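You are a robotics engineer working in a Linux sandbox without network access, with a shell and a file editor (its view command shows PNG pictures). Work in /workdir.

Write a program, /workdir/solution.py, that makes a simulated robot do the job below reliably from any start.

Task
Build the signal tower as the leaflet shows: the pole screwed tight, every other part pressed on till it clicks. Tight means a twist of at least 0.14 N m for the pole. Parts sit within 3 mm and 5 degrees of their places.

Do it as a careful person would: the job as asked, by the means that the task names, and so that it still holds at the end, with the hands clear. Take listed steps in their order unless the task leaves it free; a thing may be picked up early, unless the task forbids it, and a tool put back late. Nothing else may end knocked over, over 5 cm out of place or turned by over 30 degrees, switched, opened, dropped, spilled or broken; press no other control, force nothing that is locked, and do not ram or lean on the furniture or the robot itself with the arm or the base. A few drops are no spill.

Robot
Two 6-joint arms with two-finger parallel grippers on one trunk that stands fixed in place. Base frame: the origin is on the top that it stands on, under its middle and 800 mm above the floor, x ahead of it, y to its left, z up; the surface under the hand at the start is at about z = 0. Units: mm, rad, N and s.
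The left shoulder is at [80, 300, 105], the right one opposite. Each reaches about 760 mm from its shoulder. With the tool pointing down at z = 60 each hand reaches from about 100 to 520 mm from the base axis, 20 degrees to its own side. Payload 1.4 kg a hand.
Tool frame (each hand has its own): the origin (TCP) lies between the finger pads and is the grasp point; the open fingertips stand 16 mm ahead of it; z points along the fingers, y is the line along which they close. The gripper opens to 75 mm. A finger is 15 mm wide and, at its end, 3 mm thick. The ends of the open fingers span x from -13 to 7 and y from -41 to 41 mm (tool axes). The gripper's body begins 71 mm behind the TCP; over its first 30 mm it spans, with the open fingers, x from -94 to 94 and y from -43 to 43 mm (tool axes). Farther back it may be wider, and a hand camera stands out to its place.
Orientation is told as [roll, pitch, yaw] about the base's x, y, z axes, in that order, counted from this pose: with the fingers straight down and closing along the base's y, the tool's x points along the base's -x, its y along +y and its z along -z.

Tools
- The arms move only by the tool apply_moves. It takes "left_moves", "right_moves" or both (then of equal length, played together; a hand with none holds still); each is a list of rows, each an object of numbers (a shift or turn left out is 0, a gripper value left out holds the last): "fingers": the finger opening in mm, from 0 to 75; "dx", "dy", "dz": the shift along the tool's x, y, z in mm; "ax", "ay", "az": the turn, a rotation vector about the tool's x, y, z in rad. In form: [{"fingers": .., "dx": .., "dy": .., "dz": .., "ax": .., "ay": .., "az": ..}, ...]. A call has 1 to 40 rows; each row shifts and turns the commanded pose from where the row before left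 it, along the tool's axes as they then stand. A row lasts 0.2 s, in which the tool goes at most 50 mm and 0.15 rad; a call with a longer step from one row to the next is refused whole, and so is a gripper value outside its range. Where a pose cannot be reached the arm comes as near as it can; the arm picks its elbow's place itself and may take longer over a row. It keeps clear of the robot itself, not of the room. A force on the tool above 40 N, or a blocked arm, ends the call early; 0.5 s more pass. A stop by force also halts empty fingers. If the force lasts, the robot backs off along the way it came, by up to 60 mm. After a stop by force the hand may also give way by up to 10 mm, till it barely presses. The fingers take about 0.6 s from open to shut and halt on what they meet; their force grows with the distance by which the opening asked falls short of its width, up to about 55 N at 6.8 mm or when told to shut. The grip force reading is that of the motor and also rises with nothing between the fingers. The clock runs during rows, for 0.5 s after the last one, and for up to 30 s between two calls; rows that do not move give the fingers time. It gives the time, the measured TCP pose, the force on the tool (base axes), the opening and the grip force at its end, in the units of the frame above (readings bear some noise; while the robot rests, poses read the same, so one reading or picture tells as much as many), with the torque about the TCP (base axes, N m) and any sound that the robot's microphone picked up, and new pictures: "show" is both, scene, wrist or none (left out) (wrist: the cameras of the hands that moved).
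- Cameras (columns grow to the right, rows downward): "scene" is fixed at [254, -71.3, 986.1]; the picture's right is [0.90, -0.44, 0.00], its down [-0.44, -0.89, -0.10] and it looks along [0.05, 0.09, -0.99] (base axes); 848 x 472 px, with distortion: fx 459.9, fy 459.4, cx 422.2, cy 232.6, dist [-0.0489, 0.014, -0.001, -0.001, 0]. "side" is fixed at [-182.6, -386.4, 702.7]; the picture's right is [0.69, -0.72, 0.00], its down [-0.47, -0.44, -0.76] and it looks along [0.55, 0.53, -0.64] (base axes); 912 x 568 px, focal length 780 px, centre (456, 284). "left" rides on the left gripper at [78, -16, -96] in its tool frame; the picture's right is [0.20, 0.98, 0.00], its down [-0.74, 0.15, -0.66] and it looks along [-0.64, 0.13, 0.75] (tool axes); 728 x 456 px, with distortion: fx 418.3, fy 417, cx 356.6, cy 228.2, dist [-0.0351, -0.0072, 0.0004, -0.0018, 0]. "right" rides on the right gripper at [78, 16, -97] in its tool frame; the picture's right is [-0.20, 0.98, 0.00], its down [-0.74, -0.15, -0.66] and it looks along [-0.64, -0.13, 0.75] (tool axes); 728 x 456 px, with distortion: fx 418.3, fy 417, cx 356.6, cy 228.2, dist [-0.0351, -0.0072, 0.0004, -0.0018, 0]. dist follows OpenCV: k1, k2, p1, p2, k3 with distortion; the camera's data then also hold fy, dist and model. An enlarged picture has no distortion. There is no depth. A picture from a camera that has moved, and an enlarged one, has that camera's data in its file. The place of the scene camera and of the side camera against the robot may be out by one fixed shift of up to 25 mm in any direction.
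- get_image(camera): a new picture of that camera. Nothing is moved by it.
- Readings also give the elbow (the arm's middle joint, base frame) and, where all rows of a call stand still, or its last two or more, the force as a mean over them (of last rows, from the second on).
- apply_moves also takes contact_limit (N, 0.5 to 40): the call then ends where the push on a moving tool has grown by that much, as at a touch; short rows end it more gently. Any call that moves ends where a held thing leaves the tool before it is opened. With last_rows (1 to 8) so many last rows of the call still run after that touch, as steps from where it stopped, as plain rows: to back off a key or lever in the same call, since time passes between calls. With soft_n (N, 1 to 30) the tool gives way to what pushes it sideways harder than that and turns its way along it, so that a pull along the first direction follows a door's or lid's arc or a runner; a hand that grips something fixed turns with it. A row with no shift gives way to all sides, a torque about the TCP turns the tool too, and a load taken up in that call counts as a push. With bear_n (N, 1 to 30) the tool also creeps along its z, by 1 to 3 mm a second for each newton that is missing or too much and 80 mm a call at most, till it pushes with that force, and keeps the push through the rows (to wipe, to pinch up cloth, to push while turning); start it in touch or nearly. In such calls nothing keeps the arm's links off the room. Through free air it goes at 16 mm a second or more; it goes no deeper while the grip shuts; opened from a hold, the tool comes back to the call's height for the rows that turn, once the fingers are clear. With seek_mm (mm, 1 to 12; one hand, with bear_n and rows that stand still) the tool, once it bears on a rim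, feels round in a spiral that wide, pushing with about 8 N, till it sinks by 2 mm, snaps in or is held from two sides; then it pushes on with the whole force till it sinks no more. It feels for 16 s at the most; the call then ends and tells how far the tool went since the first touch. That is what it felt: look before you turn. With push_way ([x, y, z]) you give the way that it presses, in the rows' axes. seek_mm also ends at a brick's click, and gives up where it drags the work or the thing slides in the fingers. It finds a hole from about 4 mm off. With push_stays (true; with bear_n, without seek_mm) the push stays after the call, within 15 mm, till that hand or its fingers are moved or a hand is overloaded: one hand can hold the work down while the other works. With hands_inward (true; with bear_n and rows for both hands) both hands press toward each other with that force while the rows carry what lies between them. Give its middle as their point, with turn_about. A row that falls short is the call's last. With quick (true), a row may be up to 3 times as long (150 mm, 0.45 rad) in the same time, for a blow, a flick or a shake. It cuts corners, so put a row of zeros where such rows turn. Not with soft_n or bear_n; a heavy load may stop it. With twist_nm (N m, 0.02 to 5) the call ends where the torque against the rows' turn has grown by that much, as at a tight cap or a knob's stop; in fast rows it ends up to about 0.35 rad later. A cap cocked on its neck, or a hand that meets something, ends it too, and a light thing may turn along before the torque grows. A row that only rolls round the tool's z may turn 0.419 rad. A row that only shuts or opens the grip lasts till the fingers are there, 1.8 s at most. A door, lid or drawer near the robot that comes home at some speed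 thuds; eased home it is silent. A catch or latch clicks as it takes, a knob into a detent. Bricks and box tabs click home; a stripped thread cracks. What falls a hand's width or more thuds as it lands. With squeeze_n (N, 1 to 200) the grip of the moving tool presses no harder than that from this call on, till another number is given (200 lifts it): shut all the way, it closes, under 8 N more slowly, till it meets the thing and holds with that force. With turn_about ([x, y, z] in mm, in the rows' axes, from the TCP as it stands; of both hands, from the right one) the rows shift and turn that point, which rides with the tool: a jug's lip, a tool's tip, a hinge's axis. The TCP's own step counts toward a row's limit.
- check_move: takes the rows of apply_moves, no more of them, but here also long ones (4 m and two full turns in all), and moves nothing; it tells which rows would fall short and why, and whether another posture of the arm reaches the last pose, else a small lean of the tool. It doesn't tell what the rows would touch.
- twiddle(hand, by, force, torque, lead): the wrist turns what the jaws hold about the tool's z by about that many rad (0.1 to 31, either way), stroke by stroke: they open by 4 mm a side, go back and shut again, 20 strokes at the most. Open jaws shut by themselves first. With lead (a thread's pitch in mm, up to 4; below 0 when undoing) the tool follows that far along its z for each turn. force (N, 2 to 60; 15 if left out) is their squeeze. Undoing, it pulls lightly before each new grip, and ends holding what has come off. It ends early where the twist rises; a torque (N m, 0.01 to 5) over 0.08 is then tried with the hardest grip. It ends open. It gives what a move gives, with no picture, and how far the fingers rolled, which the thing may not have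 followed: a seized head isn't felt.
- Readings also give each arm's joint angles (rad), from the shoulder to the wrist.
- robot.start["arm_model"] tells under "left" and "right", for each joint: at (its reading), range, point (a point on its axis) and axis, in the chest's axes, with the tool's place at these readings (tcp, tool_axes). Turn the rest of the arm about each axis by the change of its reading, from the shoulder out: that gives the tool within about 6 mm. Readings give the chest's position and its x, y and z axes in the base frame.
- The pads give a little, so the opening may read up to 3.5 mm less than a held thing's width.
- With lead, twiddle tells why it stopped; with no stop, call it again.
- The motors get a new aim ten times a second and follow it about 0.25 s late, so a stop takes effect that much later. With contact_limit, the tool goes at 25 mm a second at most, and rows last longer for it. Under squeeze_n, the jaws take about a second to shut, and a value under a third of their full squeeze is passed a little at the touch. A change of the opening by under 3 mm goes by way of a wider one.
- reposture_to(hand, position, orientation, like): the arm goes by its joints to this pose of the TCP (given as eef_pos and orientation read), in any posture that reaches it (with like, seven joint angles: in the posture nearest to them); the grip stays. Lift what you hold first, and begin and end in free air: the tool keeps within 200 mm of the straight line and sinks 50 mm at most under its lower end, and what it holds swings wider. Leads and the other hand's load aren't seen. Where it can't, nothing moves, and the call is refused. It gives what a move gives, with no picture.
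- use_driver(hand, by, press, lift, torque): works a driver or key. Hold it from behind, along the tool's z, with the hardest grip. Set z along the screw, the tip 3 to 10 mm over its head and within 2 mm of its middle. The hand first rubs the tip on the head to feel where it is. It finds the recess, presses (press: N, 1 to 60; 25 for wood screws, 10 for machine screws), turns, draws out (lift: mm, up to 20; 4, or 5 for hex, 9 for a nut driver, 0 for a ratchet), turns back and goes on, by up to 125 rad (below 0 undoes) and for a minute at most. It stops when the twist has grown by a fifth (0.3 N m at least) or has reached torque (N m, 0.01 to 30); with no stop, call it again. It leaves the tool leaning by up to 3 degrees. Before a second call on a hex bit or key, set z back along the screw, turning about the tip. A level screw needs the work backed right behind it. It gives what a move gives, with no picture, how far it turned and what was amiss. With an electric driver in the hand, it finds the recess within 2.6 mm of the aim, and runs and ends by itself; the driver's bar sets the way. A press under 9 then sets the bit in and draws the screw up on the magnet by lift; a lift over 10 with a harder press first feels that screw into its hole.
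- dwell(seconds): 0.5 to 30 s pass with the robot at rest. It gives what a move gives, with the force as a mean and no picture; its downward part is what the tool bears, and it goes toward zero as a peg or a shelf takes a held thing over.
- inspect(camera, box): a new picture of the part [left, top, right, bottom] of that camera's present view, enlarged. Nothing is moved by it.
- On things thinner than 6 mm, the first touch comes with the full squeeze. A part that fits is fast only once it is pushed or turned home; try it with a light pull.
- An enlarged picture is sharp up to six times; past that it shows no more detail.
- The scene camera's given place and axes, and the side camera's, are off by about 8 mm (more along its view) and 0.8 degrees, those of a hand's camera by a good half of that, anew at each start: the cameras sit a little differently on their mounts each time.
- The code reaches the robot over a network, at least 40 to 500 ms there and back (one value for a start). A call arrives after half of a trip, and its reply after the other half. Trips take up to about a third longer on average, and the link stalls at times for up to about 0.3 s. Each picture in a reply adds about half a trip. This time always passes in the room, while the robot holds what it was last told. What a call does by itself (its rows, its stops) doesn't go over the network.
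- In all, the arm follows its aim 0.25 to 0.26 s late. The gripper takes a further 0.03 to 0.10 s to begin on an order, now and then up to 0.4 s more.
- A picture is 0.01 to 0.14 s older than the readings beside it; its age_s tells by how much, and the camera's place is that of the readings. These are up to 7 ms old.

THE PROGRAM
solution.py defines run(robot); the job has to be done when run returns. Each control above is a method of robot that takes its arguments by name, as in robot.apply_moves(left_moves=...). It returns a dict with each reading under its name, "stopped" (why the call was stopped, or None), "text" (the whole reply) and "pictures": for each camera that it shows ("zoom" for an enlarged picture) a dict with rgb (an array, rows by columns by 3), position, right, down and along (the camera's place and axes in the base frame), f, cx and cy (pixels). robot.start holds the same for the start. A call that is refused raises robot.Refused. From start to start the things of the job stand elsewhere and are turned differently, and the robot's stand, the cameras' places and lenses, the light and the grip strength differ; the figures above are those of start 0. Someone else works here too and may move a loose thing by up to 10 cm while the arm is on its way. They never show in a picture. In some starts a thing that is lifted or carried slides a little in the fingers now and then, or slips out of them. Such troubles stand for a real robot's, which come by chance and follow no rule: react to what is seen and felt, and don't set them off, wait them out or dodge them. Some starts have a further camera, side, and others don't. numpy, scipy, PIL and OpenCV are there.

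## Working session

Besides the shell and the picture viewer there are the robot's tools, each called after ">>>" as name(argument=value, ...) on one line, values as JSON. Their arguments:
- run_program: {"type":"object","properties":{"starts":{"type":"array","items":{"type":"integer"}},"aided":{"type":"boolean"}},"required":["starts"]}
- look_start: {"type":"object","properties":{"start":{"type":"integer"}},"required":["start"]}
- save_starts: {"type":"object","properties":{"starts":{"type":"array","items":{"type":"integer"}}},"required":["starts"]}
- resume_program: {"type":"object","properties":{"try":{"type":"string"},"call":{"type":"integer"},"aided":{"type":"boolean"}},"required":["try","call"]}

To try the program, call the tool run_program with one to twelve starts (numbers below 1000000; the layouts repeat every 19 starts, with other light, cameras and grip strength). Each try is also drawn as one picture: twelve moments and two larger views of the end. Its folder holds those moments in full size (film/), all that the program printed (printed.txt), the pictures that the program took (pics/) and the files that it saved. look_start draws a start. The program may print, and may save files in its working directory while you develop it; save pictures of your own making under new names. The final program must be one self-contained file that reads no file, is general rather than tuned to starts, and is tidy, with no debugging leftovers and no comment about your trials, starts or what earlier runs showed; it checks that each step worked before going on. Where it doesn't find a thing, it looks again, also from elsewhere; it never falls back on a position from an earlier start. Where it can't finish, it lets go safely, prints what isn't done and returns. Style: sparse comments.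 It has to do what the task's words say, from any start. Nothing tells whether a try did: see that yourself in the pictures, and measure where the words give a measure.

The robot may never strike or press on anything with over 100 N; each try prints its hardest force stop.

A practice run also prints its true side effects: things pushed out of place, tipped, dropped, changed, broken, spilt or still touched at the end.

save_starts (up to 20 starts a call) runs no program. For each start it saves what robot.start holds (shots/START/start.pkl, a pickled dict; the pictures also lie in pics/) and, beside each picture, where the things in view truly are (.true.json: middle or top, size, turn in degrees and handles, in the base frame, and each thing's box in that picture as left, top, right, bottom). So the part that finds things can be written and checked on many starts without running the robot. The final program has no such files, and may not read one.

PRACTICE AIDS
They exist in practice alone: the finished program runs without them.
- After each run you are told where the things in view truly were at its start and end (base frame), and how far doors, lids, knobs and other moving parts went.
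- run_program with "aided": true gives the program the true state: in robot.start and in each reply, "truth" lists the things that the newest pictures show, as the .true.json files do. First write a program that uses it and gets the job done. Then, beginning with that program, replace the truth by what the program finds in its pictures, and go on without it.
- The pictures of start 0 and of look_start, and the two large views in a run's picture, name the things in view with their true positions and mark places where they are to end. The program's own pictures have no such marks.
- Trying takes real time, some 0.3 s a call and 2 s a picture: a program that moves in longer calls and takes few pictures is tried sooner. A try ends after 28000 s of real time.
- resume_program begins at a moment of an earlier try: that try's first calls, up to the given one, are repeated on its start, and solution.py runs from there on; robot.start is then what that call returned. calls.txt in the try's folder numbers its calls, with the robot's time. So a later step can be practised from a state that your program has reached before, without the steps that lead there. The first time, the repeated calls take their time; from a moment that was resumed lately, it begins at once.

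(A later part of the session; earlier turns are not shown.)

```bash
cd /workdir; cat src/a_geometry.py src/b_shapes.py src/c_vision.py
```

```text
"""Builds the signal tower: screws the pole onto the foot, then presses the other parts on in the leaflet's order."""
from dataclasses import dataclass
from functools import lru_cache

import cv2
import numpy as np
from scipy import ndimage
from scipy.optimize import least_squares
from scipy.spatial.transform import Rotation

UP = np.array([0., 0, 1])
DOWN = np.diag([-1., 1, -1])


def unit(v):
    return v / np.maximum(np.sqrt((v * v).sum(-1, keepdims=True)), 1e-9)


def length(v):
    return np.linalg.norm(v, axis=-1)


def rot(v):
    return Rotation.from_rotvec(np.reshape(v, (-1, 3))).as_matrix().reshape(np.shape(v) + (3,))


def rotvec(R):
    return Rotation.from_matrix(R).as_rotvec()


def about(axis, angle):
    return rot(np.multiply.outer(angle, np.eye(3)[axis]))


def heading(angle):
    return np.stack([np.cos(angle), np.sin(angle), 0 * angle], -1)


def bearing(v):
    return np.arctan2(v[..., 1], v[..., 0])


def grid(*values):
    """All combinations of the values, as one flat array for each."""
    return [g.ravel() for g in np.meshgrid(*values, indexing="ij")]


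def frame_of(axis):
    x, y, z = axis
    sign = 1. if z >= 0 else -1.
    a = -1 / (sign + z)
    return np.array([[1 + sign * x * x * a, x * y * a, x], [sign * x * y * a, sign + y * y * a, y], [-sign * x, -y, z]])


def degrees_between(a, b):
    return np.degrees(np.arccos(np.clip(a @ b, -1, 1)))


def turn_between(a, b):
    return rot(unit(np.cross(a, b)) * np.radians(degrees_between(a, b)))


class Setback(Exception):
    """A step did not work; it may on another try."""


# ---------------------------------------------------------------- kinematics

class Chain:
    """One arm. Joint angles: swing, shoulder, elbow, wrist pitch, wrist side, roll."""
    LOW = np.array([-2.3, -1.3, .42, -1.536, -1.4, -2.059])
    HIGH = np.array([2.3, 2., 2.95, 1.536, 1.4, 2.059])
    OFFSET, UPPER, FORE, BEND, WRIST = 20., 264., np.hypot(245, 60), np.arctan2(60, 245), 74.
    TOOL = np.array([44., 0, 166.3])

    def __init__(self, base):
        self.base = base

    def links(self, q):
        """Shoulder, elbow, wrist, the crossing of the last two axes, TCP; and the tool's axes."""
        out = heading(q[..., 0])
        def along(angle):
            return out * np.sin(angle)[..., None] + UP * np.cos(angle)[..., None]
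        pitch = q[..., 1] + q[..., 2] + q[..., 3]
        shoulder = self.base + self.OFFSET * out
        elbow = shoulder + self.UPPER * along(q[..., 1])
        wrist = elbow + self.FORE * along(q[..., 1] + q[..., 2] - self.BEND)
        cross = wrist + self.WRIST * along(pitch)
        R = about(2, q[..., 0]) @ about(1, pitch - np.pi) @ about(0, q[..., 4]) @ about(2, q[..., 5]) @ DOWN
        return shoulder, elbow, wrist, cross, cross + R @ self.TOOL, R

    def pose(self, q):
        return self.links(q)[4:]

    def joints(self, p, R):
        """Joint angles of tool poses, NaN where they are out of reach."""
        w = p - R @ self.TOOL - self.base
        swing = bearing(w)
        M = about(2, -swing) @ R @ DOWN
        pitch = np.arctan2(M[..., 0, 2], M[..., 2, 2]) + np.pi
        r = np.hypot(w[..., 0], w[..., 1]) - self.OFFSET - self.WRIST * np.sin(pitch)
        z = w[..., 2] - self.WRIST * np.cos(pitch)
        c = (r ** 2 + z ** 2 - self.UPPER ** 2 - self.FORE ** 2) / (2 * self.UPPER * self.FORE)
        knee = np.arccos(np.where(abs(c) < 1, c, np.nan))
        lift = np.arctan2(r, z) - np.arctan2(self.FORE * np.sin(knee), self.UPPER + self.FORE * np.cos(knee))
        return np.stack([swing, lift, knee + self.BEND, pitch - lift - knee - self.BEND,
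                         -np.arcsin(np.clip(M[..., 1, 2], -1, 1)), np.arctan2(M[..., 1, 0], M[..., 1, 1])], -1)

    def jacobian(self, q, point):
        """Motion of a point that rides with the tool (rows 0 to 2) and its turn (rows 3 to 5) for each joint."""
        shoulder, elbow, wrist, cross, _, R = self.links(q)
        side = heading(q[0] + np.pi / 2)
        axes = np.array([UP, side, side, side, np.cross(side, unit(wrist - cross)), -R[:, 2]])
        return np.c_[np.cross(axes, point - np.array([self.base, shoulder, elbow, wrist, cross, cross])), axes].T


# ---------------------------------------------------------------- shapes

class Shape:
    """A round part: its outline (radius, height) from bottom to top, and the circles that show on it.

    A circle is (radius, height, and the slopes in degrees of the two faces that must look at the camera).
    Edges lower than shaded are lost in the part's shadow; lower than bare it lacks the part's colour.
    """

    def __init__(self, outline, circles, bulk=None, shaded=-1, bare=-1):
        self.outline = np.array(outline, float)
        self.circles = np.array(circles, float)
        self.radius, self.height = self.outline.max(0)
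        self.shaded, self.bare = shaded, bare
        self.bulk = bulk or [(self.radius, self.height)]
        d = unit(np.diff(self.outline, axis=0))
        self.normals = np.c_[d[:, 1], -d[:, 0]]

    def inside(self, X, margin):
        z = X[..., 2]
        r = np.interp(z, self.outline[1:-1, 1], self.outline[1:-1, 0])
        return (z > -margin) & (z < self.height + margin) & (np.hypot(X[..., 0], X[..., 1]) < r + margin)

    @lru_cache(maxsize=None)
    def samples(self, step):
        """Points on the rings, with the normals of the faces that meet there; and points on the walls."""
        corners = [(*p, a, b, False) for p, a, b in zip(self.outline[1:-1], self.normals[:-1], self.normals[1:])
                   if a[0] * b[1] > a[1] * b[0]]
        drawn = [(r, z, *heading(np.radians(slopes))[:, :2], True) for r, z, *slopes in self.circles]
        rings = []
        for r, z, a, b, always in corners + drawn:
            out = heading(np.linspace(0, 2 * np.pi, max(12, int(2 * np.pi * r / step)), endpoint=False))
            rings.append((r * out + z * UP, np.cross(UP, out), a[0] * out + a[1] * UP, b[0] * out + b[1] * UP,
                          np.full(len(out), always)))
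        walls = [(*(p + (i + .5) / count * (q - p)), *n) for p, q, n in zip(self.outline, self.outline[1:], self.normals)
                 if n[0] > .3 for count in [int(np.linalg.norm(q - p) / step + .3)] for i in range(count)]
        return [np.concatenate(column) for column in zip(*rings)], np.reshape(walls, (-1, 4))

    def edges(self, eye, step):
        """Points and tangents of the edges seen from eye, all in the shape's own frame."""
        (X, T, A, B, always), walls = self.samples(1.25 ** round(np.log(step) / np.log(1.25)))
        sight = unit(eye - X)
        a, b = (sight * A).sum(1), (sight * B).sum(1)
        shown = np.where(always, np.minimum(a, b) > .05, a * b < 0)
        r, z, nr, nz = np.tile(walls.T, 2)[..., None]
        c = (r - nz * (eye[2] - z) / nr)[:, 0] / max(np.hypot(eye[0], eye[1]), 1e-6)
        out = heading(bearing(eye) + np.arccos(np.clip(c, -1, 1)) * np.repeat([-1, 1], len(walls)))
        X, T = np.vstack([X[shown], (r * out + z * UP)[abs(c) < 1]]), np.vstack([T[shown], (nr * UP - nz * out)[abs(c) < 1]])
        depths = 1.5 * ((2 * self.radius + self.height) / 1.5) ** (np.arange(13)[:, None] / 13)
        seen = ~self.inside(X[:, None] + unit(eye - X)[:, None] * depths, -.25).any(1) & (X[:, 2] > self.shaded)
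        return X[seen], T[seen]


FOOT = Shape([(0, 0), (60, 0), (60, 14), (59.4, 15.4), (58, 16), (5.5, 22), (5.5, 33), (4.8, 34), (0, 34)],
             [(4.8, 34, 40, 90), (5.3, 22, 0, 80), (59.6, 15, 0, 80)], bulk=[(60, 17), (30, 20), (6, 34)], shaded=1)
POLE = Shape([(0, 0), (11.6, 0), (12.35, .9), (12.35, 49.7), (11.9, 50), (8.9, 50), (8.9, 60.4), (7.4, 62), (0, 62)],
             [(12.3, 14.3, 0, 0), (12.15, 49.9, 0, 90), (7.4, 62, 45, 90), (12, .4, -90, 0), (6.5, 0, -90, -90)])
SOCKET = [(8.4, 0, 90, 90), (6.25, 0, 90, 90), (20.8, -1.6, 0, 45)]
RECESS = [(24.1, .5, -90, 0), (21.3, 0, -90, -90)]
TERMINAL = Shape([(0, 0), (23.9, 0), (24.75, .9), (24.7, 31.2), (23.9, 32), (20.85, 32), (20.85, 36.4), (19.2, 38), (0, 38)],
                 [*np.add(SOCKET, [0, 38, 0, 0]), (24.7, 31.2, 0, 45), (24.75, 13.5, 0, 0), (24.7, 24.3, 0, 0), RECESS[0],
                  (9.3, 0, -90, -90)])
LENS = Shape([(0, 0), (23.7, 0), (24.5, .9), (24.5, 41.6), (24.1, 42), (20.8, 42), (20.8, 46.4), (19.2, 48), (0, 48)],
             [*np.add(SOCKET, [0, 48, 0, 0]), (24.25, 41.9, 0, 90), (20.85, 42, 0, 90), *RECESS])
LAMP = Shape([(0, 0), (3.2, 0), (4.6, 1.5), (4.6, 9), (8.45, 9), (8.45, 30), (7.4, 31), (0, 31)],
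             [(8.25, 30.5, 0, 90), (8.45, 9, -90, 0)], bare=8.9)
COVER = Shape([(0, 0), (23.2, 0), (24.15, 1.3), (24.2, 14.8), (23.4, 16.4), (22, 17), (0, 17)], [(23.35, 16.5, 0, 90), *RECESS])


@dataclass(frozen=True)
class Part:
    """A piece of the tower, and the height of its underside there."""
    name: str
    shape: Shape
    colour: str
    seat: float


BASE = Part("foot", FOOT, "black", 0)
STACK = [Part("pole", POLE, "metal", 23), Part("terminal unit", TERMINAL, "black", 73),
         Part("green lamp", LAMP, "green", 102), Part("green lens", LENS, "green", 105),
         Part("yellow lamp", LAMP, "yellow", 144), Part("yellow lens", LENS, "yellow", 147),
         Part("red lamp", LAMP, "red", 186), Part("red lens", LENS, "red", 189), Part("top cover", COVER, "black", 231)]


@dataclass
class Pose:
    """Where a round part is: the middle of its underside, and its axis."""
    p: np.ndarray
    axis: np.ndarray

    def at(self, height):
        return self.p + height * self.axis

    def out_of(self, p, R):
        return Pose(p + R @ self.p, R @ self.axis)

    def within(self, p, R):
        return Pose((self.p - p) @ R, self.axis @ R)

    @property
    def tilt(self):
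        return degrees_between(self.axis, UP)


def solid(shape, pose, margin=1.):
    return lambda X: shape.inside((X - pose.p) @ frame_of(pose.axis), margin)


# Along the tool's z: the x of a finger's slanted edge, and the finger's thickness. Its straight edge is at x = 7.
FINGER_Z = np.array([-71., -55, -42, -35, -20, 0, 16])
FINGER_X = np.array([-96., -94, -66, -55, -39, -17, -6])
FINGER_THICK = np.array([30., 30, 28, 24, 16, 9, 3])
FINGER_EDGE = 7.
PAD_EDGE = np.array([(5.3, 0, 15), (-5.7, 0, 15), (-17.8, 0, 1.5), (-28, 0, -11)])
TIP = np.array([0., 0, 15])


def in_fingers(X, opening, margin):
    x, y, z = X[..., 0], abs(X[..., 1]) - opening / 2, X[..., 2]
    return ((z < FINGER_Z[-1] + margin) & (x < FINGER_EDGE + margin) & (x > np.interp(z, FINGER_Z, FINGER_X) - margin)
            & (y > -margin) & (y < np.interp(z, FINGER_Z, FINGER_THICK) + margin))


# ---------------------------------------------------------------- vision

HUES = {"red": (358, 12), "yellow": (43, 8), "green": (135, 22), "blue": (217, 12)}


def ramp(x, zero, one):
    return np.clip((x - zero) / (one - zero), 0, 1)


def sample(image, u):
    """The image's values at a list or a table of picture points."""
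    values = cv2.remap(image, np.float32(u).reshape(len(u), -1, 2), None, cv2.INTER_LINEAR)
    return values.reshape(u.shape[:-1] + image.shape[2:])


def doubled(n):
    """Directions with twice their angle, so that opposite ones count alike."""
    return np.float32(np.c_[n[:, 0] ** 2 - n[:, 1] ** 2, 2 * n[:, 0] * n[:, 1]])


def camera_pose(picture):
    u, _, v = np.linalg.svd(np.array([picture["right"], picture["down"], picture["along"]]).T)
    return np.array(picture["position"], float), u @ v


class Eye:
    """A camera without distortion, and the solids known to block its sight."""

    def __init__(self, picture, t, R, blockers=()):
        self.t, self.R, self.blockers = t, R, list(blockers)
        self.f = np.array([picture["f"], picture.get("fy", picture["f"])])
        self.c = np.array([picture["cx"], picture["cy"]])
        self.size = np.array(picture["rgb"].shape[1::-1])

    def project(self, X):
        c = (X - self.t) @ self.R
        return self.f * c[..., :2] / np.maximum(c[..., 2:], 1) + self.c

    def on_level(self, u, z):
        d = np.concatenate([(u - self.c) / self.f, np.ones(u.shape[:-1] + (1,))], -1) @ self.R.T
        return self.t + d * (z - self.t[2]) / np.minimum(d[..., 2:], -.05)

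    def scale(self, X):
        return self.f[0] / max((X - self.t) @ self.R[:, 2], 1)

    def holds(self, u, margin=4):
        return ((u > margin) & (u < self.size - margin)).all(-1)

    def sees(self, X):
        seen = self.holds(self.project(X))
        if not self.blockers:
            return seen
        rays = X[:, None] + unit(self.t - X)[:, None] * np.r_[0:60:2., 60:300:4.][:, None]
        ahead = (rays - self.t) @ self.R[:, 2] > 20
        for blocker in self.blockers:
            seen &= ~(blocker(rays) & ahead).any(1)
        return seen

    def outline(self, shape, pose, step):
        F = frame_of(pose.axis)
        X, T = shape.edges((self.t - pose.p) @ F, step)
        return X @ F.T + pose.p, T @ F.T

    def share_seen(self, shape, pose):
        return self.sees(self.outline(shape, pose, 4.)[0]).mean()

    def trace(self, X, T):
        """Picture points and picture normals of edge points with tangents."""
        u = self.project(X)
        d = unit(self.project(X + .1 * T) - u)
        return u, np.c_[-d[:, 1], d[:, 0]]

    def pull(self, X, n):
        """How far the picture of each point X moves along n for a shift of X."""
        c = (X - self.t) @ self.R
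        return np.c_[n * self.f, -(n * self.f * c[:, :2]).sum(1) / c[:, 2]] / c[:, 2:] @ self.R.T


class View(Eye):
    """A picture; grain tells the direction of the edge at each pixel."""

    def __init__(self, picture, t, R, blockers=()):
        super().__init__(picture, t, R, blockers)
        self.rgb, self.tints = picture["rgb"], {}
        if np.any(picture.get("dist", 0)):
            K = np.array([[self.f[0], 0, self.c[0]], [0, self.f[1], self.c[1]], [0, 0, 1]])
            self.rgb = cv2.undistort(self.rgb, K, np.array(picture["dist"], float))
        self.tone = cv2.GaussianBlur(np.sqrt(self.rgb.astype(np.float32) + 10), (0, 0), .8)
        gx, gy = cv2.Sobel(self.tone, -1, 1, 0) / 8, cv2.Sobel(self.tone, -1, 0, 1) / 8
        self.contrast = (gx * gx + gy * gy).sum(2, keepdims=True)
        self.grain = np.dstack([(gx * gx - gy * gy).sum(2), 2 * (gx * gy).sum(2)]) / (self.contrast + .01)

    def tint(self, colour):
        """How surely each pixel has a colour, from 0 to 1."""
        if colour not in self.tints:
            hue, saturation, value = cv2.split(cv2.cvtColor(self.rgb.astype(np.float32), cv2.COLOR_RGB2HSV))
            chroma = saturation * value / (value + 40)
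            if colour in HUES:
                middle, width = HUES[colour]
                tint = ramp(chroma, .14, .3) * ramp(abs((hue - middle + 180) % 360 - 180), width + 8, width)
            elif colour == "brass":
                tint = ramp(self.tone[..., 0] - self.tone[..., 2], .8, 1.8)
            elif colour == "black":
                tint = ramp(chroma, .3, .18) * ramp(value, 150, 110)
            else:
                tint = np.maximum(ramp(chroma, .3, .18), self.tint("blue"))
            self.tints[colour] = tint
        return self.tints[colour]

    def snap(self, u, n, reach):
        """Offset along n from u to the likeliest edge, and that edge's strength."""
        s = np.arange(-np.ceil(reach) - 1, np.ceil(reach) + 1.01, .5)
        across = u[:, None] + n[:, None] * s[:, None]
        t = np.c_[-n[:, 1], n[:, 0]][:, None]
        line = np.mean([cv2.remap(self.tone, (across + k * t).astype(np.float32), None, cv2.INTER_LINEAR,
                                  borderMode=cv2.BORDER_REPLICATE) for k in (-1.5, 0, 1.5)], 0)
        g = np.linalg.norm(line[:, 2:] - line[:, :-2], axis=2)
        before, g, after, s = g[:, :-2], g[:, 1:-1], g[:, 2:], s[2:-2]
        peak = (g >= after) & (g > before)
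        best = np.arange(len(u)), (peak * g / (g + .4) * np.exp(-.8 * (s / reach) ** 2)).argmax(1)
        a, b, c, peak = before[best], g[best], after[best], peak[best]
        return s[best[1]] + peak * .25 * (a - c) / np.minimum(a - 2 * b + c, -1e-6), b * peak


def robust_step(J, off, strength, reach, prior, prior_off):
    x = np.zeros(J.shape[1])
    for _ in range(5):
        w = strength ** 2 / (strength ** 2 + .02) / (1 + ((off - J @ x) / (.35 * reach)) ** 2) * 60 / len(off) / reach ** 2
        x = np.linalg.solve((J.T * w) @ J + prior, J.T @ (w * off) + prior @ prior_off)
    return x


def fit(view, shape, pose, reach=2.5, prior=None, spread=(30., 30., 30.), tilt_spread=20.):
    """Pulls the shape's edges onto the picture's. Gives the pose and the share of its edges that were found."""
    prior, half, k = prior or pose, shape.height / 2, view.scale(pose.at(shape.height / 2))
    weight = np.diag(np.r_[spread, np.radians([tilt_spread] * 2)] ** -2.)
    for mm in np.r_[np.geomspace(reach, .5, 7), .4, .4]:
        X, T = view.outline(shape, pose, max(.7, 4 / k))
        seen = view.sees(X)
        if seen.sum() < max(12, .25 * len(X)):
            return pose, 0.
        X, T, F, px = X[seen], T[seen], frame_of(pose.axis), max(mm * k, 1.5)
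        u, n = view.trace(X, T)
        off, strength = view.snap(u, n, px)
        a = view.pull(X, n)
        x = robust_step(np.c_[a, np.cross(X - pose.at(half), a) @ F[:, :2]], off, strength, px, weight,
                        np.r_[prior.at(half) - pose.at(half), np.cross(pose.axis, prior.axis) @ F[:, :2]])
        axis = rot(F[:, :2] @ x[3:]) @ pose.axis
        pose = Pose(pose.at(half) + x[:3] - half * axis, axis)
    return pose, float(np.mean((strength > .1) & (abs(off) < max(.8, .3 * k))))


def sketch(view, part, pose, step):
    """What a part should look like: edge points with their normals, and (colour, weight, points) for its faces."""
    shape, F, k = part.shape, frame_of(pose.axis), view.scale(pose.p)
    X, T = view.outline(shape, pose, step)
    body = view.project(X[(X - pose.p) @ pose.axis > shape.bare])
    rim = body[np.argmax(heading(np.arange(0, 6.28, .2))[:, :2] @ body.T, 1)]
    middle, facing = rim.mean(0), unit(view.t - pose.p) @ pose.axis
    faces = [(part.colour, .6, np.vstack([middle + share * (rim - middle) for share in (.4, .6, .8)]))]
    if part.colour in HUES:
        faces.append((part.colour, -.5, rim + 3.5 * k * unit(rim - middle)))
    if part.colour == "black" and shape is not FOOT and facing > .3:
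        ring = view.project(pose.at(shape.height) + 7.6 * heading(np.arange(0, 6.28, .2)) @ F.T)
        faces.append(("brass", .3 if shape is TERMINAL else -.3, ring))
    if shape is POLE and abs(facing) < .6:
        height, across = grid(np.arange(3, 49, step), (-8, -4, 4, 8))
        sheen = pose.at(height[:, None]) + across[:, None] * unit(np.cross(view.t - pose.p, pose.axis))
        X, T = np.vstack([X, sheen]), np.vstack([T, 0 * sheen + pose.axis])
    return X, *view.trace(X, T), faces


def likeness(view, part, pose):
    """How well the picture shows that part in that pose, up to 1."""
    X, u, n, faces = sketch(view, part, pose, max(.7, 3 / view.scale(pose.p)))
    seen = view.sees(X)
    if seen.sum() < max(12, .3 * len(X)):
        return 0.
    score = np.mean([(sample(view.grain, u + s * n) * doubled(n)).sum(1) for s in (-.5, .5)], 0)[seen].mean()
    return score + sum(weight * sample(view.tint(colour), at).mean() - max(weight, 0) for colour, weight, at in faces)


def slide(view, part, poses, radius, level=False, peaks=1):
    """Slides the sketch of each pose over the picture by up to radius mm. Gives (match, pose), best first."""
    shape = part.shape
    middle = poses[0].at(shape.height / 2)
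    zoom = min(1., 1.2 / view.scale(middle))
    k = zoom * view.scale(middle)
    m, pad = int(radius * k) + 1, int(k * (np.hypot(shape.radius, shape.height / 2) * 1.5 + 20))
    corner = view.project(middle) - (m + pad) / zoom
    colours = [part.colour, "brass"] if part.colour == "black" else [part.colour]
    patch = np.dstack([cv2.warpAffine(layer, np.c_[np.eye(2), -corner], (int(2 * (m + pad) / zoom),) * 2)
                       for layer in (view.grain, *map(view.tint, colours))])
    patch = cv2.GaussianBlur(cv2.resize(patch, (2 * (m + pad),) * 2, interpolation=cv2.INTER_AREA), (0, 0), .7 * k)
    found = []
    for pose in poses:
        _, u, n, faces = sketch(view, part, pose, 1.5)
        marks = [(u, slice(2), doubled(n))] + [(at, 2 + colours.index(colour), weight / 2) for colour, weight, at in faces]
        stencil = np.zeros((2 * pad, 2 * pad, patch.shape[2]), np.float32)
        for at, layer, value in marks:
            column, row = np.clip(np.round((at - corner + .5) * zoom - .5).astype(int) - m, 0, 2 * pad - 1).T
            np.add.at(stencil[..., layer], (row, column), value / len(at))
        x, y, w, h = cv2.boundingRect(np.uint8(stencil.any(2)))
        match = cv2.matchTemplate(patch[y:y + h + 2 * m, x:x + w + 2 * m], stencil[y:y + h, x:x + w], cv2.TM_CCORR)
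        match -= sum(max(weight, 0) / 2 for _, weight, _ in faces)
        middle = pose.at(shape.height / 2)
        for _ in range(peaks):
            _, best, _, at = cv2.minMaxLoc(match)
            cv2.circle(match, at, int(k * shape.radius), -9, -1)
            shift = view.R[:, :2] @ (np.array(at) - m) / zoom / view.scale(middle)
            if level:
                shift = view.on_level(view.project(middle + shift), middle[2]) - middle
            found.append((best, Pose(pose.p + shift, pose.axis)))
    return sorted(found, key=lambda f: -f[0])


def refind(view, part, pose, radius, depths=(0.,), **prior):
    """Finds a part that is within radius mm of pose and turned about alike."""
    sight = unit(pose.p - view.t)
    starts = slide(view, part, [Pose(pose.p + d * sight, pose.axis) for d in depths], radius)
    starts = [pose] + [start for _, start in starts[:2]]
    return max((fit(view, part.shape, start, **prior) for start in starts), key=lambda f: f[1])


def resting_height(shape, axis):
    """The height of a part's middle over what it rests on."""
    return abs(axis[2]) * shape.height / 2 + length(axis[:2]) * shape.radius


def resting(shape, spot, tilts):
    """Poses with the part's middle over a spot, tipped by these angles in all directions."""
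    poses = []
    for tilt in np.radians(tilts):
        count = max(1, round(np.sin(tilt) * (14 + shape.height / 4)))
        axes = np.sin(tilt) * heading(np.arange(count) * 2 * np.pi / count) + np.cos(tilt) * UP
        poses += [Pose(spot + resting_height(shape, axis) * UP - shape.height / 2 * axis, axis) for axis in axes]
    return poses


def climb(view, part, pose):
    """Tips a pose and moves it along the line of sight for as long as its sketch gets better."""
    half, turn = part.shape.height / 2, .17
    for _ in range(7):
        middle = pose.at(half)
        axes = rot(turn * heading(np.arange(0, 6.2, 1.05)) @ frame_of(pose.axis).T) @ pose.axis
        nearer = [Pose(pose.p + k * turn * (view.t - middle), pose.axis) for k in (0, -.2, .2)]
        best = slide(view, part, nearer + [Pose(middle - half * axis, axis) for axis in axes], 4)[0][1]
        if best.axis is pose.axis and abs((best.p - pose.p) @ view.R[:, 2]) < .1:
            turn /= 2
        pose = best
        if turn < .04:
            break
    return pose


def search(view, part, spots, radius, tilts, count, close=False):
    """Looks for a part within radius of spots on the table. Gives (likeness, pose), best first."""
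    shape, starts, chosen = part.shape, [], []
    for spot in spots:
        starts += slide(view, part, resting(shape, spot, tilts), radius, level=True, peaks=1 + (radius > 30))
    for _, start in sorted(starts, key=lambda s: -s[0] - .05 * s[1].axis[2]):
        near = [c for c in chosen if np.linalg.norm(c.at(shape.height / 2) - start.at(shape.height / 2)) < 15]
        if len(chosen) < count and len(near) < 4:
            chosen += [start] * all(degrees_between(c.axis, start.axis) > 20 for c in near)
    if close:
        chosen += [climb(view, part, start) for start in chosen]
    poses = [fit(view, shape, start, spread=(10, 10, 6), tilt_spread=1. if part is BASE else 15.)[0] for start in chosen]
    return sorted(((likeness(view, part, pose) + .04 * pose.axis[2], pose) for pose in poses), key=lambda f: -f[0])


def search_all(view, part, thorough=False):
    """Looks for a part on all of the table that a picture shows."""
    shape = part.shape
    if part.colour in HUES:
        _, _, stats, middles = cv2.connectedComponentsWithStats(np.uint8(view.tint(part.colour) > .5))
        spots = view.on_level(middles[1:], 6 + shape.height / 2)
        areas = stats[1:, cv2.CC_STAT_AREA] / np.array([view.scale(spot) for spot in spots]) ** 2
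        spots, radius = spots[(areas > .7 * shape.radius ** 2) & (areas < 16 * shape.radius ** 2)], shape.radius + 2
    else:
        spots, radius = np.transpose(grid(*(np.arange(low + 75, high, 150) for low, high in AREA.T), [0])), 77
    spots[:, 2] = 0 if part is BASE else 6
    tilts = (0,) if part is BASE else (0, 30, 90, 180) if thorough else (0, 20) if part.colour == "black" else (0, 90)
    return search(view, part, spots[view.holds(view.project(spots), -60)], radius, tilts, 12)


def find_tips(view, opening):
    """The point between the fingertips, in a view whose camera is given in the tool's frame; and how well it fits."""
    share = np.linspace(.1, .9, 10)[:, None, None]
    X = (PAD_EDGE[:-1] + share * np.diff(PAD_EDGE, axis=0)).reshape(-1, 3) + [0, opening / 2, 0]
    X, T = np.vstack([X, X * [1, -1, 1]]), np.tile(np.diff(PAD_EDGE, axis=0), (2 * len(share), 1))
    found = []
    for shift in (across * view.R[:, 0] + down * view.R[:, 1] for across in (-4, 0, 4) for down in (-4, 0, 4)):
        for px in (10, 7, 5, 3, 2, 1.5, 1.5):
            u, n = view.trace(X + shift, unit(T))
            off, strength = view.snap(u, n, px)
            shift = shift + robust_step(view.pull(X + shift, n), off, strength, px, np.eye(3) / 50, -shift)
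        found.append((TIP + shift, np.mean((strength > .1) & (abs(off) < .8))))
    return max(found, key=lambda f: f[1])
```

```bash
cd /workdir; cat src/d_arm.py src/e_world.py
```

```text
# ---------------------------------------------------------------- arms

class Arm:
    """An arm with its calibration. Poses and joint angles are the true ones, unless they are called read."""
    FRICTION = np.array([.005, .010, .012, .009, .006, .006])
    STIFFNESS = np.array([80., 80, 80, 10, 10, 10])

    def __init__(self, robot, name):
        self.robot, self.name = robot, name
        start = robot.start
        self.side = 1 if name == "left" else -1
        points = np.array(start["arm_model"][name]["point"]) + start["chest position"]
        self.chain = Chain(np.array([*points[0, :2], points[1, 2]]))
        self.offsets, self.mount_error, self.zoom = np.zeros(6), np.zeros(6), 1.
        self.take(start)
        self.aim, self.grip, self.held, self.clicks = self.read.copy(), 75., None, 0
        self.plain = start["pictures"][name]
        p, R = self.chain.pose(self.read)
        t, C = camera_pose(self.plain)
        self.mount = (t - p) @ R, R.T @ C

    def take(self, reply):
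        R = Rotation.from_euler("xyz", reply[self.name + "_orientation"]).as_matrix() @ DOWN
        self.read = self.chain.joints(np.array(reply[self.name + "_eef_pos"]), R)
        self.opening = reply[self.name + "_opening"]
        self.reply = reply

    @property
    def q(self):
        return self.read + self.offsets

    def pose(self, q=None):
        return self.chain.pose(self.q if q is None else q)

    def joints(self, p, R):
        return self.chain.joints(p, R)

    def room(self, q):
        """The distance to the nearest joint limit; negative where q can't be had."""
        both = np.stack([q, q - self.offsets])
        return np.nan_to_num(np.minimum(both - Chain.LOW, Chain.HIGH - both).min((0, -1)), nan=-1)

    def grips(self, shape):
        return -5 < self.opening - 2 * shape.radius < 2.5

    def camera(self, q, error=None):
        error = self.mount_error if error is None else error
        p, R = self.chain.pose(q)
        C = R @ self.mount[1]
        return p + R @ self.mount[0] + C @ error[:3], C @ rot(error[3:])

    def eye(self, q, picture=None):
        """The hand's camera in a posture, with a picture if there is one."""
        (p, R), opening = self.pose(q), self.opening
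        fingers = [lambda X: in_fingers((X - p) @ R, opening, 1.5)]
        eye = View(picture, *self.camera(q), fingers) if picture else Eye(self.plain, *self.camera(q), fingers)
        eye.f = eye.f * self.zoom
        return eye

    def look(self, at=None, half=None):
        """A picture of the hand's camera; with at, enlarged to about half mm around that point."""
        if at is None:
            picture = self.robot.get_image(camera=self.name)["pictures"][self.name]
        else:
            eye = self.eye(self.q)
            reach = eye.size * np.clip(half * eye.scale(at) / eye.size[1], .09, .49)
            u = np.clip(eye.project(at), reach, eye.size - reach)
            picture = self.robot.inspect(camera=self.name, box=np.r_[u - reach, u + reach].round().tolist())["pictures"]["zoom"]
        t, C = camera_pose(picture)
        R = C @ self.mount[1].T
        self.read = self.chain.joints(t - R @ self.mount[0], R)
        return self.eye(self.q, picture)

    def between(self, a, b, step):
        """Postures from a (left out) to b, no more than a row apart."""
        p, R = self.chain.pose(np.linspace(a, b, 9))
        rows = max(length(np.diff(p, axis=0)).max() / step, length(rotvec(R[:-1].transpose(0, 2, 1) @ R[1:])).max() / .135)
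        return list(np.linspace(a, b, int(8 * rows) + 2)[1:])

    def play(self, stations, fingers=None, step=40., **options):
        """Moves through postures, with one row for each that is near."""
        self.grip = self.grip if fingers is None else fingers
        if np.isnan(stations).any():
            raise Setback("a pose is out of reach")
        path = [self.aim]
        for q in [*stations, stations[-1]]:
            path += self.between(path[-1], np.clip(q - self.offsets, Chain.LOW + .004, Chain.HIGH - .004), step)
        for first in range(1, len(path), 40):
            aims = np.array(path[first - 1:first + 40])
            p, R = self.chain.pose(aims)
            steps = np.c_[np.einsum("nij,ni->nj", R[:-1], np.diff(p, axis=0)), rotvec(R[:-1].transpose(0, 2, 1) @ R[1:])]
            rows = [dict(zip(("dx", "dy", "dz", "ax", "ay", "az"), row.tolist())) for row in steps]
            rows[0]["fingers"] = float(self.grip)
            self.take(self.robot.apply_moves(**{self.name + "_moves": rows}, **options))
            self.clicks += any(sound in self.reply["text"] for sound in ("snap", "click"))
            self.aim = aims[-1]
            if self.reply["stopped"] or "out of reach" in self.reply["text"]:
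                self.aim = self.read.copy()
                raise Setback(self.reply["stopped"] or "a pose is out of reach")

    def fingers(self, opening, **options):
        self.play([self.aim + self.offsets] * 3, opening, **options)

    def synchronise(self):
        """Rows are relative, and stops lose count of them: this tells the arm its aim outright."""
        p, R = self.chain.pose(self.aim)
        self.take(self.robot.reposture_to(hand=self.name, position=p.tolist(), like=list(self.reply[self.name + "_joint angles"]),
                                          orientation=Rotation.from_matrix(R @ DOWN).as_euler("xyz").tolist()))

    def line(self, p, R, step=6.):
        """Postures along the straight way to a pose."""
        p0, R0 = self.pose()
        s = np.linspace(0, 1, int(length(p - p0) / step) + 2)[1:, None]
        return self.joints(p0 + s * (p - p0), R0 @ rot(s * rotvec(R0.T @ R)))

    def glide(self, p, R, within=np.inf, step=6.):
        """A short, exact move: each joint is led by as much as friction holds it back. Gives the miss."""
        for _ in range(4):
            way = self.line(p, R, step)
            self.play(way + self.FRICTION * np.tanh((way - self.q) / .002))
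            miss = length(p - self.pose()[0])
            if miss < within:
                break
        return miss

    def loaded(self, q, point, force):
        """The aim with which the soft joints, held in posture q, push with a force at a point."""
        return q + force @ self.chain.jacobian(q, point)[:3] / 1000 / self.STIFFNESS


def calibrate(arms, sightings, tips, foot):
    """Joint offsets, camera mounts and focal lengths. Gives the foot's place.

    sightings holds (arm, read joints, the foot in the camera's frame), tips each arm's fingertips in its camera's frame.
    """
    def misses(x):
        out = [(x[:2] - foot[:2]) / 30]
        for i, arm in enumerate(arms):
            offsets, error, (stretch,) = np.split(x[2 + 13 * i:15 + 13 * i], [6, 12])
            k, (t, C) = np.array([1, 1, 1 + stretch]), arm.mount
            out += [offsets / .04, error / [3, 3, 6, .008, .008, .008], [stretch / .02]]
            out += [(t + C @ (error[:3] + rot(error[3:]) @ (tip * k)) - TIP) for tip in tips[arm.name]]
            for _, read, seen in (s for s in sightings if s[0] is arm):
                pose = Pose(seen.p * k, seen.axis).out_of(*arm.camera(read + offsets, error))
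                out += [(pose.p - [*x[:2], 0]) / .8, pose.axis[:2] / .005]
        return np.concatenate(out)

    x = least_squares(misses, np.r_[foot[:2], np.zeros(13 * len(arms))], loss="soft_l1", f_scale=2, x_scale="jac").x
    for i, arm in enumerate(arms):
        arm.offsets, arm.mount_error, (stretch,) = np.split(x[2 + 13 * i:15 + 13 * i], [6, 12])
        arm.zoom = 1 + stretch
    return np.array([*x[:2], 0])


# ---------------------------------------------------------------- the table from above

AREA = np.array([[40., -380], [640, 520]])
BOARD_TOP, RACK_TOP, CLUTTER_TOP = 12., 24., 75.
LEAFLET_SIZE, LEAFLET_LEAN = np.array([420., 297]), np.radians(64)


def top_view(robot, scale=1.25):
    """Enlarged pictures of the scene camera, joined into one that looks straight down with x up and y to the left."""
    plain = robot.get_image(camera="scene")["pictures"]["scene"]
    whole = View(plain, *camera_pose(plain))
    x, y = np.meshgrid(*(np.arange(high, low, -1 / scale) for low, high in AREA.T), indexing="ij")
    X = np.dstack([x, y, 0 * x])
    u = whole.project(X)
    shown, coarse = whole.holds(u, 1), sample(whole.rgb, u)
    low, high = u[shown].min(0), u[shown].max(0)
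    counts = np.ceil((high - low) / whole.size / whole.scale(X[shown].mean(0)) * scale - .15).astype(int)
    total, weight = coarse * 1e-3, np.full(x.shape + (1,), 1e-3)
    for corner in np.transpose(grid(*map(range, counts))):
        box = np.clip(low + (high - low) / counts * [corner, corner + 1] + [[-8], [8]], 0, whole.size)
        picture = robot.inspect(camera="scene", box=box.round().ravel().tolist())["pictures"]["zoom"]
        tile = Eye(picture, *camera_pose(picture))
        u = tile.project(X)
        depth = np.clip(np.minimum(u, tile.size - 1 - u).min(-1) - 2, 0, 40) * shown
        if depth.any():
            fine = sample(picture["rgb"], u)
            gain = np.median((coarse[depth > 0] + 1.) / (fine[depth > 0] + 1.), 0)
            total, weight = total + fine * gain * depth[..., None] ** 2, weight + depth[..., None] ** 2
    cy, cx = (AREA[1] - whole.t[:2]) * scale
    picture = dict(rgb=np.clip(total / weight, 0, 255).astype(np.uint8), f=scale * whole.t[2], cx=cx, cy=cy)
    return View(picture, whole.t, np.array([[0., -1, 0], [-1, 0, 0], [0, 0, -1]]))


def leaflet_frame(yaw):
    """Axes along the leaflet's lower edge, up its face, and into it."""
    return about(2, yaw) @ about(1, np.pi / 2 - LEAFLET_LEAN) @ np.array([[0., 0, 1], [1, 0, 0], [0, 1, 0]])


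def find_leaflet(view):
    """The middle of the leaflet's lower edge and its yaw: where white paper begins along three sides."""
    paper, half = view.tone.min(2), LEAFLET_SIZE[0] / 2
    rim = np.array([(s, 0, 0, 1) for s in np.linspace(-half, half, 41)]
                   + [(side * half, up, -side, 0) for side in (1, -1) for up in range(10, 130, 12)])
    best = np.array([520., 50, 0])
    for reach, step, depth in (((110, 150, .06), (3, 6, .02), 3.5), ((4, 10, .02), (1, 2, .005), 1.5)):
        x, y, yaw = grid(*(middle + np.arange(-far, far * 1.01, by) for middle, far, by in zip(best, reach, step)))
        axes = leaflet_frame(yaw)[..., :2].transpose(0, 2, 1)
        inner, outer = (sample(paper, view.project(np.c_[x, y, 0 * x][:, None] + (rim[:, :2] + d * rim[:, 2:]) @ axes))
                        for d in (depth, -depth))
        best = np.c_[x, y, yaw][np.clip(inner - outer, -.5, 3).mean(1).argmax()]
    return np.array([*best[:2], 0]), best[2]


def find_layers(view, things):
    """(height, distance map) for the blue boards, for what is fixed on them, and for clutter."""
    def flat(image, height):
        x, y = np.meshgrid(*(np.arange(low, high) for low, high in AREA.T), indexing="ij")
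        return sample(np.float32(image), view.project(np.dstack([x, y, 0 * x + height])))

    def blobs(mask, size):
        return cv2.morphologyEx(np.uint8(mask), cv2.MORPH_OPEN, np.ones((size, size)))

    free = np.ones(view.rgb.shape[:2], np.uint8)
    for shape, pose in things:
        hull = cv2.convexHull(np.int32(view.project(view.outline(shape, pose, 3.)[0])))
        cv2.polylines(cv2.fillPoly(free, [hull], 0), [hull], True, 0, 9)
    blue = cv2.morphologyEx(blobs(flat(view.tint("blue"), BOARD_TOP) > .7, 15), cv2.MORPH_CLOSE, np.ones((45, 45)))
    boards = np.zeros_like(blue)
    for contour in cv2.findContours(blue, cv2.RETR_EXTERNAL, cv2.CHAIN_APPROX_SIMPLE)[0]:
        if cv2.contourArea(contour) > 6000:
            cv2.fillPoly(boards, [np.int32(cv2.boxPoints(cv2.minAreaRect(contour)))], 1)
    racks = blobs(cv2.erode(boards, np.ones((7, 7))) * flat(free * (view.tint("blue") < .3), RACK_TOP - 3) > .5, 6)
    sharp = view.grain * free[..., None] * view.contrast / (view.contrast + .1)
    texture = cv2.GaussianBlur(length(sharp), (0, 0), 10) - length(cv2.GaussianBlur(sharp, (0, 0), 10))
    clutter = blobs(flat(texture, BOARD_TOP) * (1 - boards) > .2, 20)
    return [(height, cv2.distanceTransform(1 - mask, cv2.DIST_L2, 5) - cv2.distanceTransform(mask, cv2.DIST_L2, 5))
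            for height, mask in ((BOARD_TOP, boards), (RACK_TOP, racks), (RACK_TOP, clutter))]


def outside(*excess):
    """Signed distance to a box, from how far a point lies beyond each pair of its faces."""
    return np.sqrt(sum(np.maximum(e, 0) ** 2 for e in excess)) + np.minimum(np.maximum.reduce(excess), 0)


def cylinder(X, pose, radius, height):
    d = X - pose.p
    h = d @ pose.axis
    return outside(np.sqrt(np.maximum(np.einsum("...i,...i", d, d) - h * h, 0)) - radius, abs(h - height / 2) - height / 2)


class World:
    """What stands on the table. The tower is kept in the base frame, all else on the scene camera's map of it."""

    def __init__(self, arms):
        self.fixtures = [(Pose(np.zeros(3), UP), 65, 900)]
        self.fixtures += [(Pose(arm.chain.base * [1, 1, 0], UP), 48, 150) for arm in arms]
        self.leaflet, self.layers = (np.array([470., 50, 0]), 0.), []
        self.leads, self.misses = {}, []
        self.foot, self.built = None, [BASE]
        self.pairs, self.gain, self.shift = [], 1 + 0j, 0j

    def real(self, X):
        w = self.gain * (X[..., 0] + 1j * X[..., 1]) + self.shift
        return np.stack([w.real, w.imag, X[..., 2]], -1)

    def mapped(self, X):
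        w = (X[..., 0] + 1j * X[..., 1] - self.shift) / self.gain
        return np.stack([w.real, w.imag, X[..., 2]], -1)

    def register(self, mapped, real):
        """Ties the map to the base frame by one more point, unless the thing there has moved meanwhile."""
        a, b = complex(*mapped[:2]), complex(*real[:2])
        if self.pairs and abs(self.gain * a + self.shift - b) > 6 + .05 * min(abs(a - known) for known, _ in self.pairs):
            return
        self.pairs.append((a, b))
        da, db = (np.array(self.pairs) - np.mean(self.pairs, 0)).T
        self.gain = (db @ da.conj() + 1e4) / (da @ da.conj() + 1e4)
        self.shift = b - self.gain * a

    def seat(self, part):
        return Pose(self.foot + part.seat * UP, UP)

    def tower(self):
        return [] if self.foot is None else [(part.shape, self.seat(part)) for part in self.built]

    def loose(self, without=None):
        return [(part.shape, pose) for part, (_, pose) in self.leads.items() if part is not without and part not in self.built]

    def behind_leaflet(self, X):
        s, u, n = np.moveaxis((X - self.leaflet[0]) @ leaflet_frame(self.leaflet[1]), -1, 0)
        return outside(abs(s) - LEAFLET_SIZE[0] / 2, u - LEAFLET_SIZE[1], -n)

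    def away(self, X):
        """For each layer: its height, and how far beside it these points of the map are."""
        cell = np.clip(X[..., :2] - AREA[0], 0, AREA[1] - AREA[0] - 1).astype(int)
        return [(height, distances[cell[..., 0], cell[..., 1]]) for height, distances in self.layers]

    def update(self, view, parts):
        """Takes in a top view. Parts that no longer show where they did are looked for anew."""
        tower = [(shape, Pose(self.mapped(pose.p), UP)) for shape, pose in self.tower()]
        view.blockers = [solid(shape, pose, 3.) for shape, pose in tower[1:]]
        self.leaflet = find_leaflet(view)
        for part in [BASE, *parts]:
            score, pose = self.leads.get(part, (0, None))
            if pose is None or (likeness(view, part, pose) < score - .2 and view.share_seen(part.shape, pose) > .9) or part is BASE:
                self.leads.pop(part, None)
                self.leads.update(self.best_lead(view, part))
        if BASE in self.leads:
            foot = self.real(self.leads[BASE][1].p) * [1, 1, 0]
            if self.foot is None or length(foot - self.foot) > 10:
                self.foot = foot
        self.layers = find_layers(view, tower + [(part.shape, pose) for part, (_, pose) in self.leads.items()])

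    def best_lead(self, view, part):
        misses, half = [spot for missed, spot in self.misses if missed is part], part.shape.height / 2
        ranked = []
        for _, pose in search_all(view, part, thorough=len(misses) > 1):
            level = resting_height(part.shape, pose.axis) + (0 if part is BASE else BOARD_TOP / 2)
            middle, score = view.on_level(view.project(pose.at(half)), level), likeness(view, part, pose)
            if self.behind_leaflet(middle) > 0 and score > .15:
                doubt = .3 * sum(length(middle - spot) < 20 for spot in misses)
                ranked.append((score - doubt, Pose(middle - half * pose.axis, pose.axis)))
        if not ranked:
            return {}
        pose = max(ranked, key=lambda r: r[0])[1]
        return {part: (likeness(view, part, pose), pose)}

    def gap(self, X, without=None):
        """Distance from points to the nearest obstacle other than the table."""
        M = self.mapped(X)
        gaps = [cylinder(X, *fixture) for fixture in self.fixtures] + [self.behind_leaflet(M)]
        gaps += [cylinder(X, pose, *bulk) for shape, pose in self.tower() for bulk in shape.bulk]
        gaps += [cylinder(M - BOARD_TOP / 2 * UP, pose, *shape.bulk[0]) for shape, pose in self.loose(without)]
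        layers = [outside(away, X[..., 2] - height) for height, away in self.away(M)]
        return np.min(gaps + layers[:2] + [np.maximum(unsure, 2.5) for unsure in layers[2:]], 0)
```

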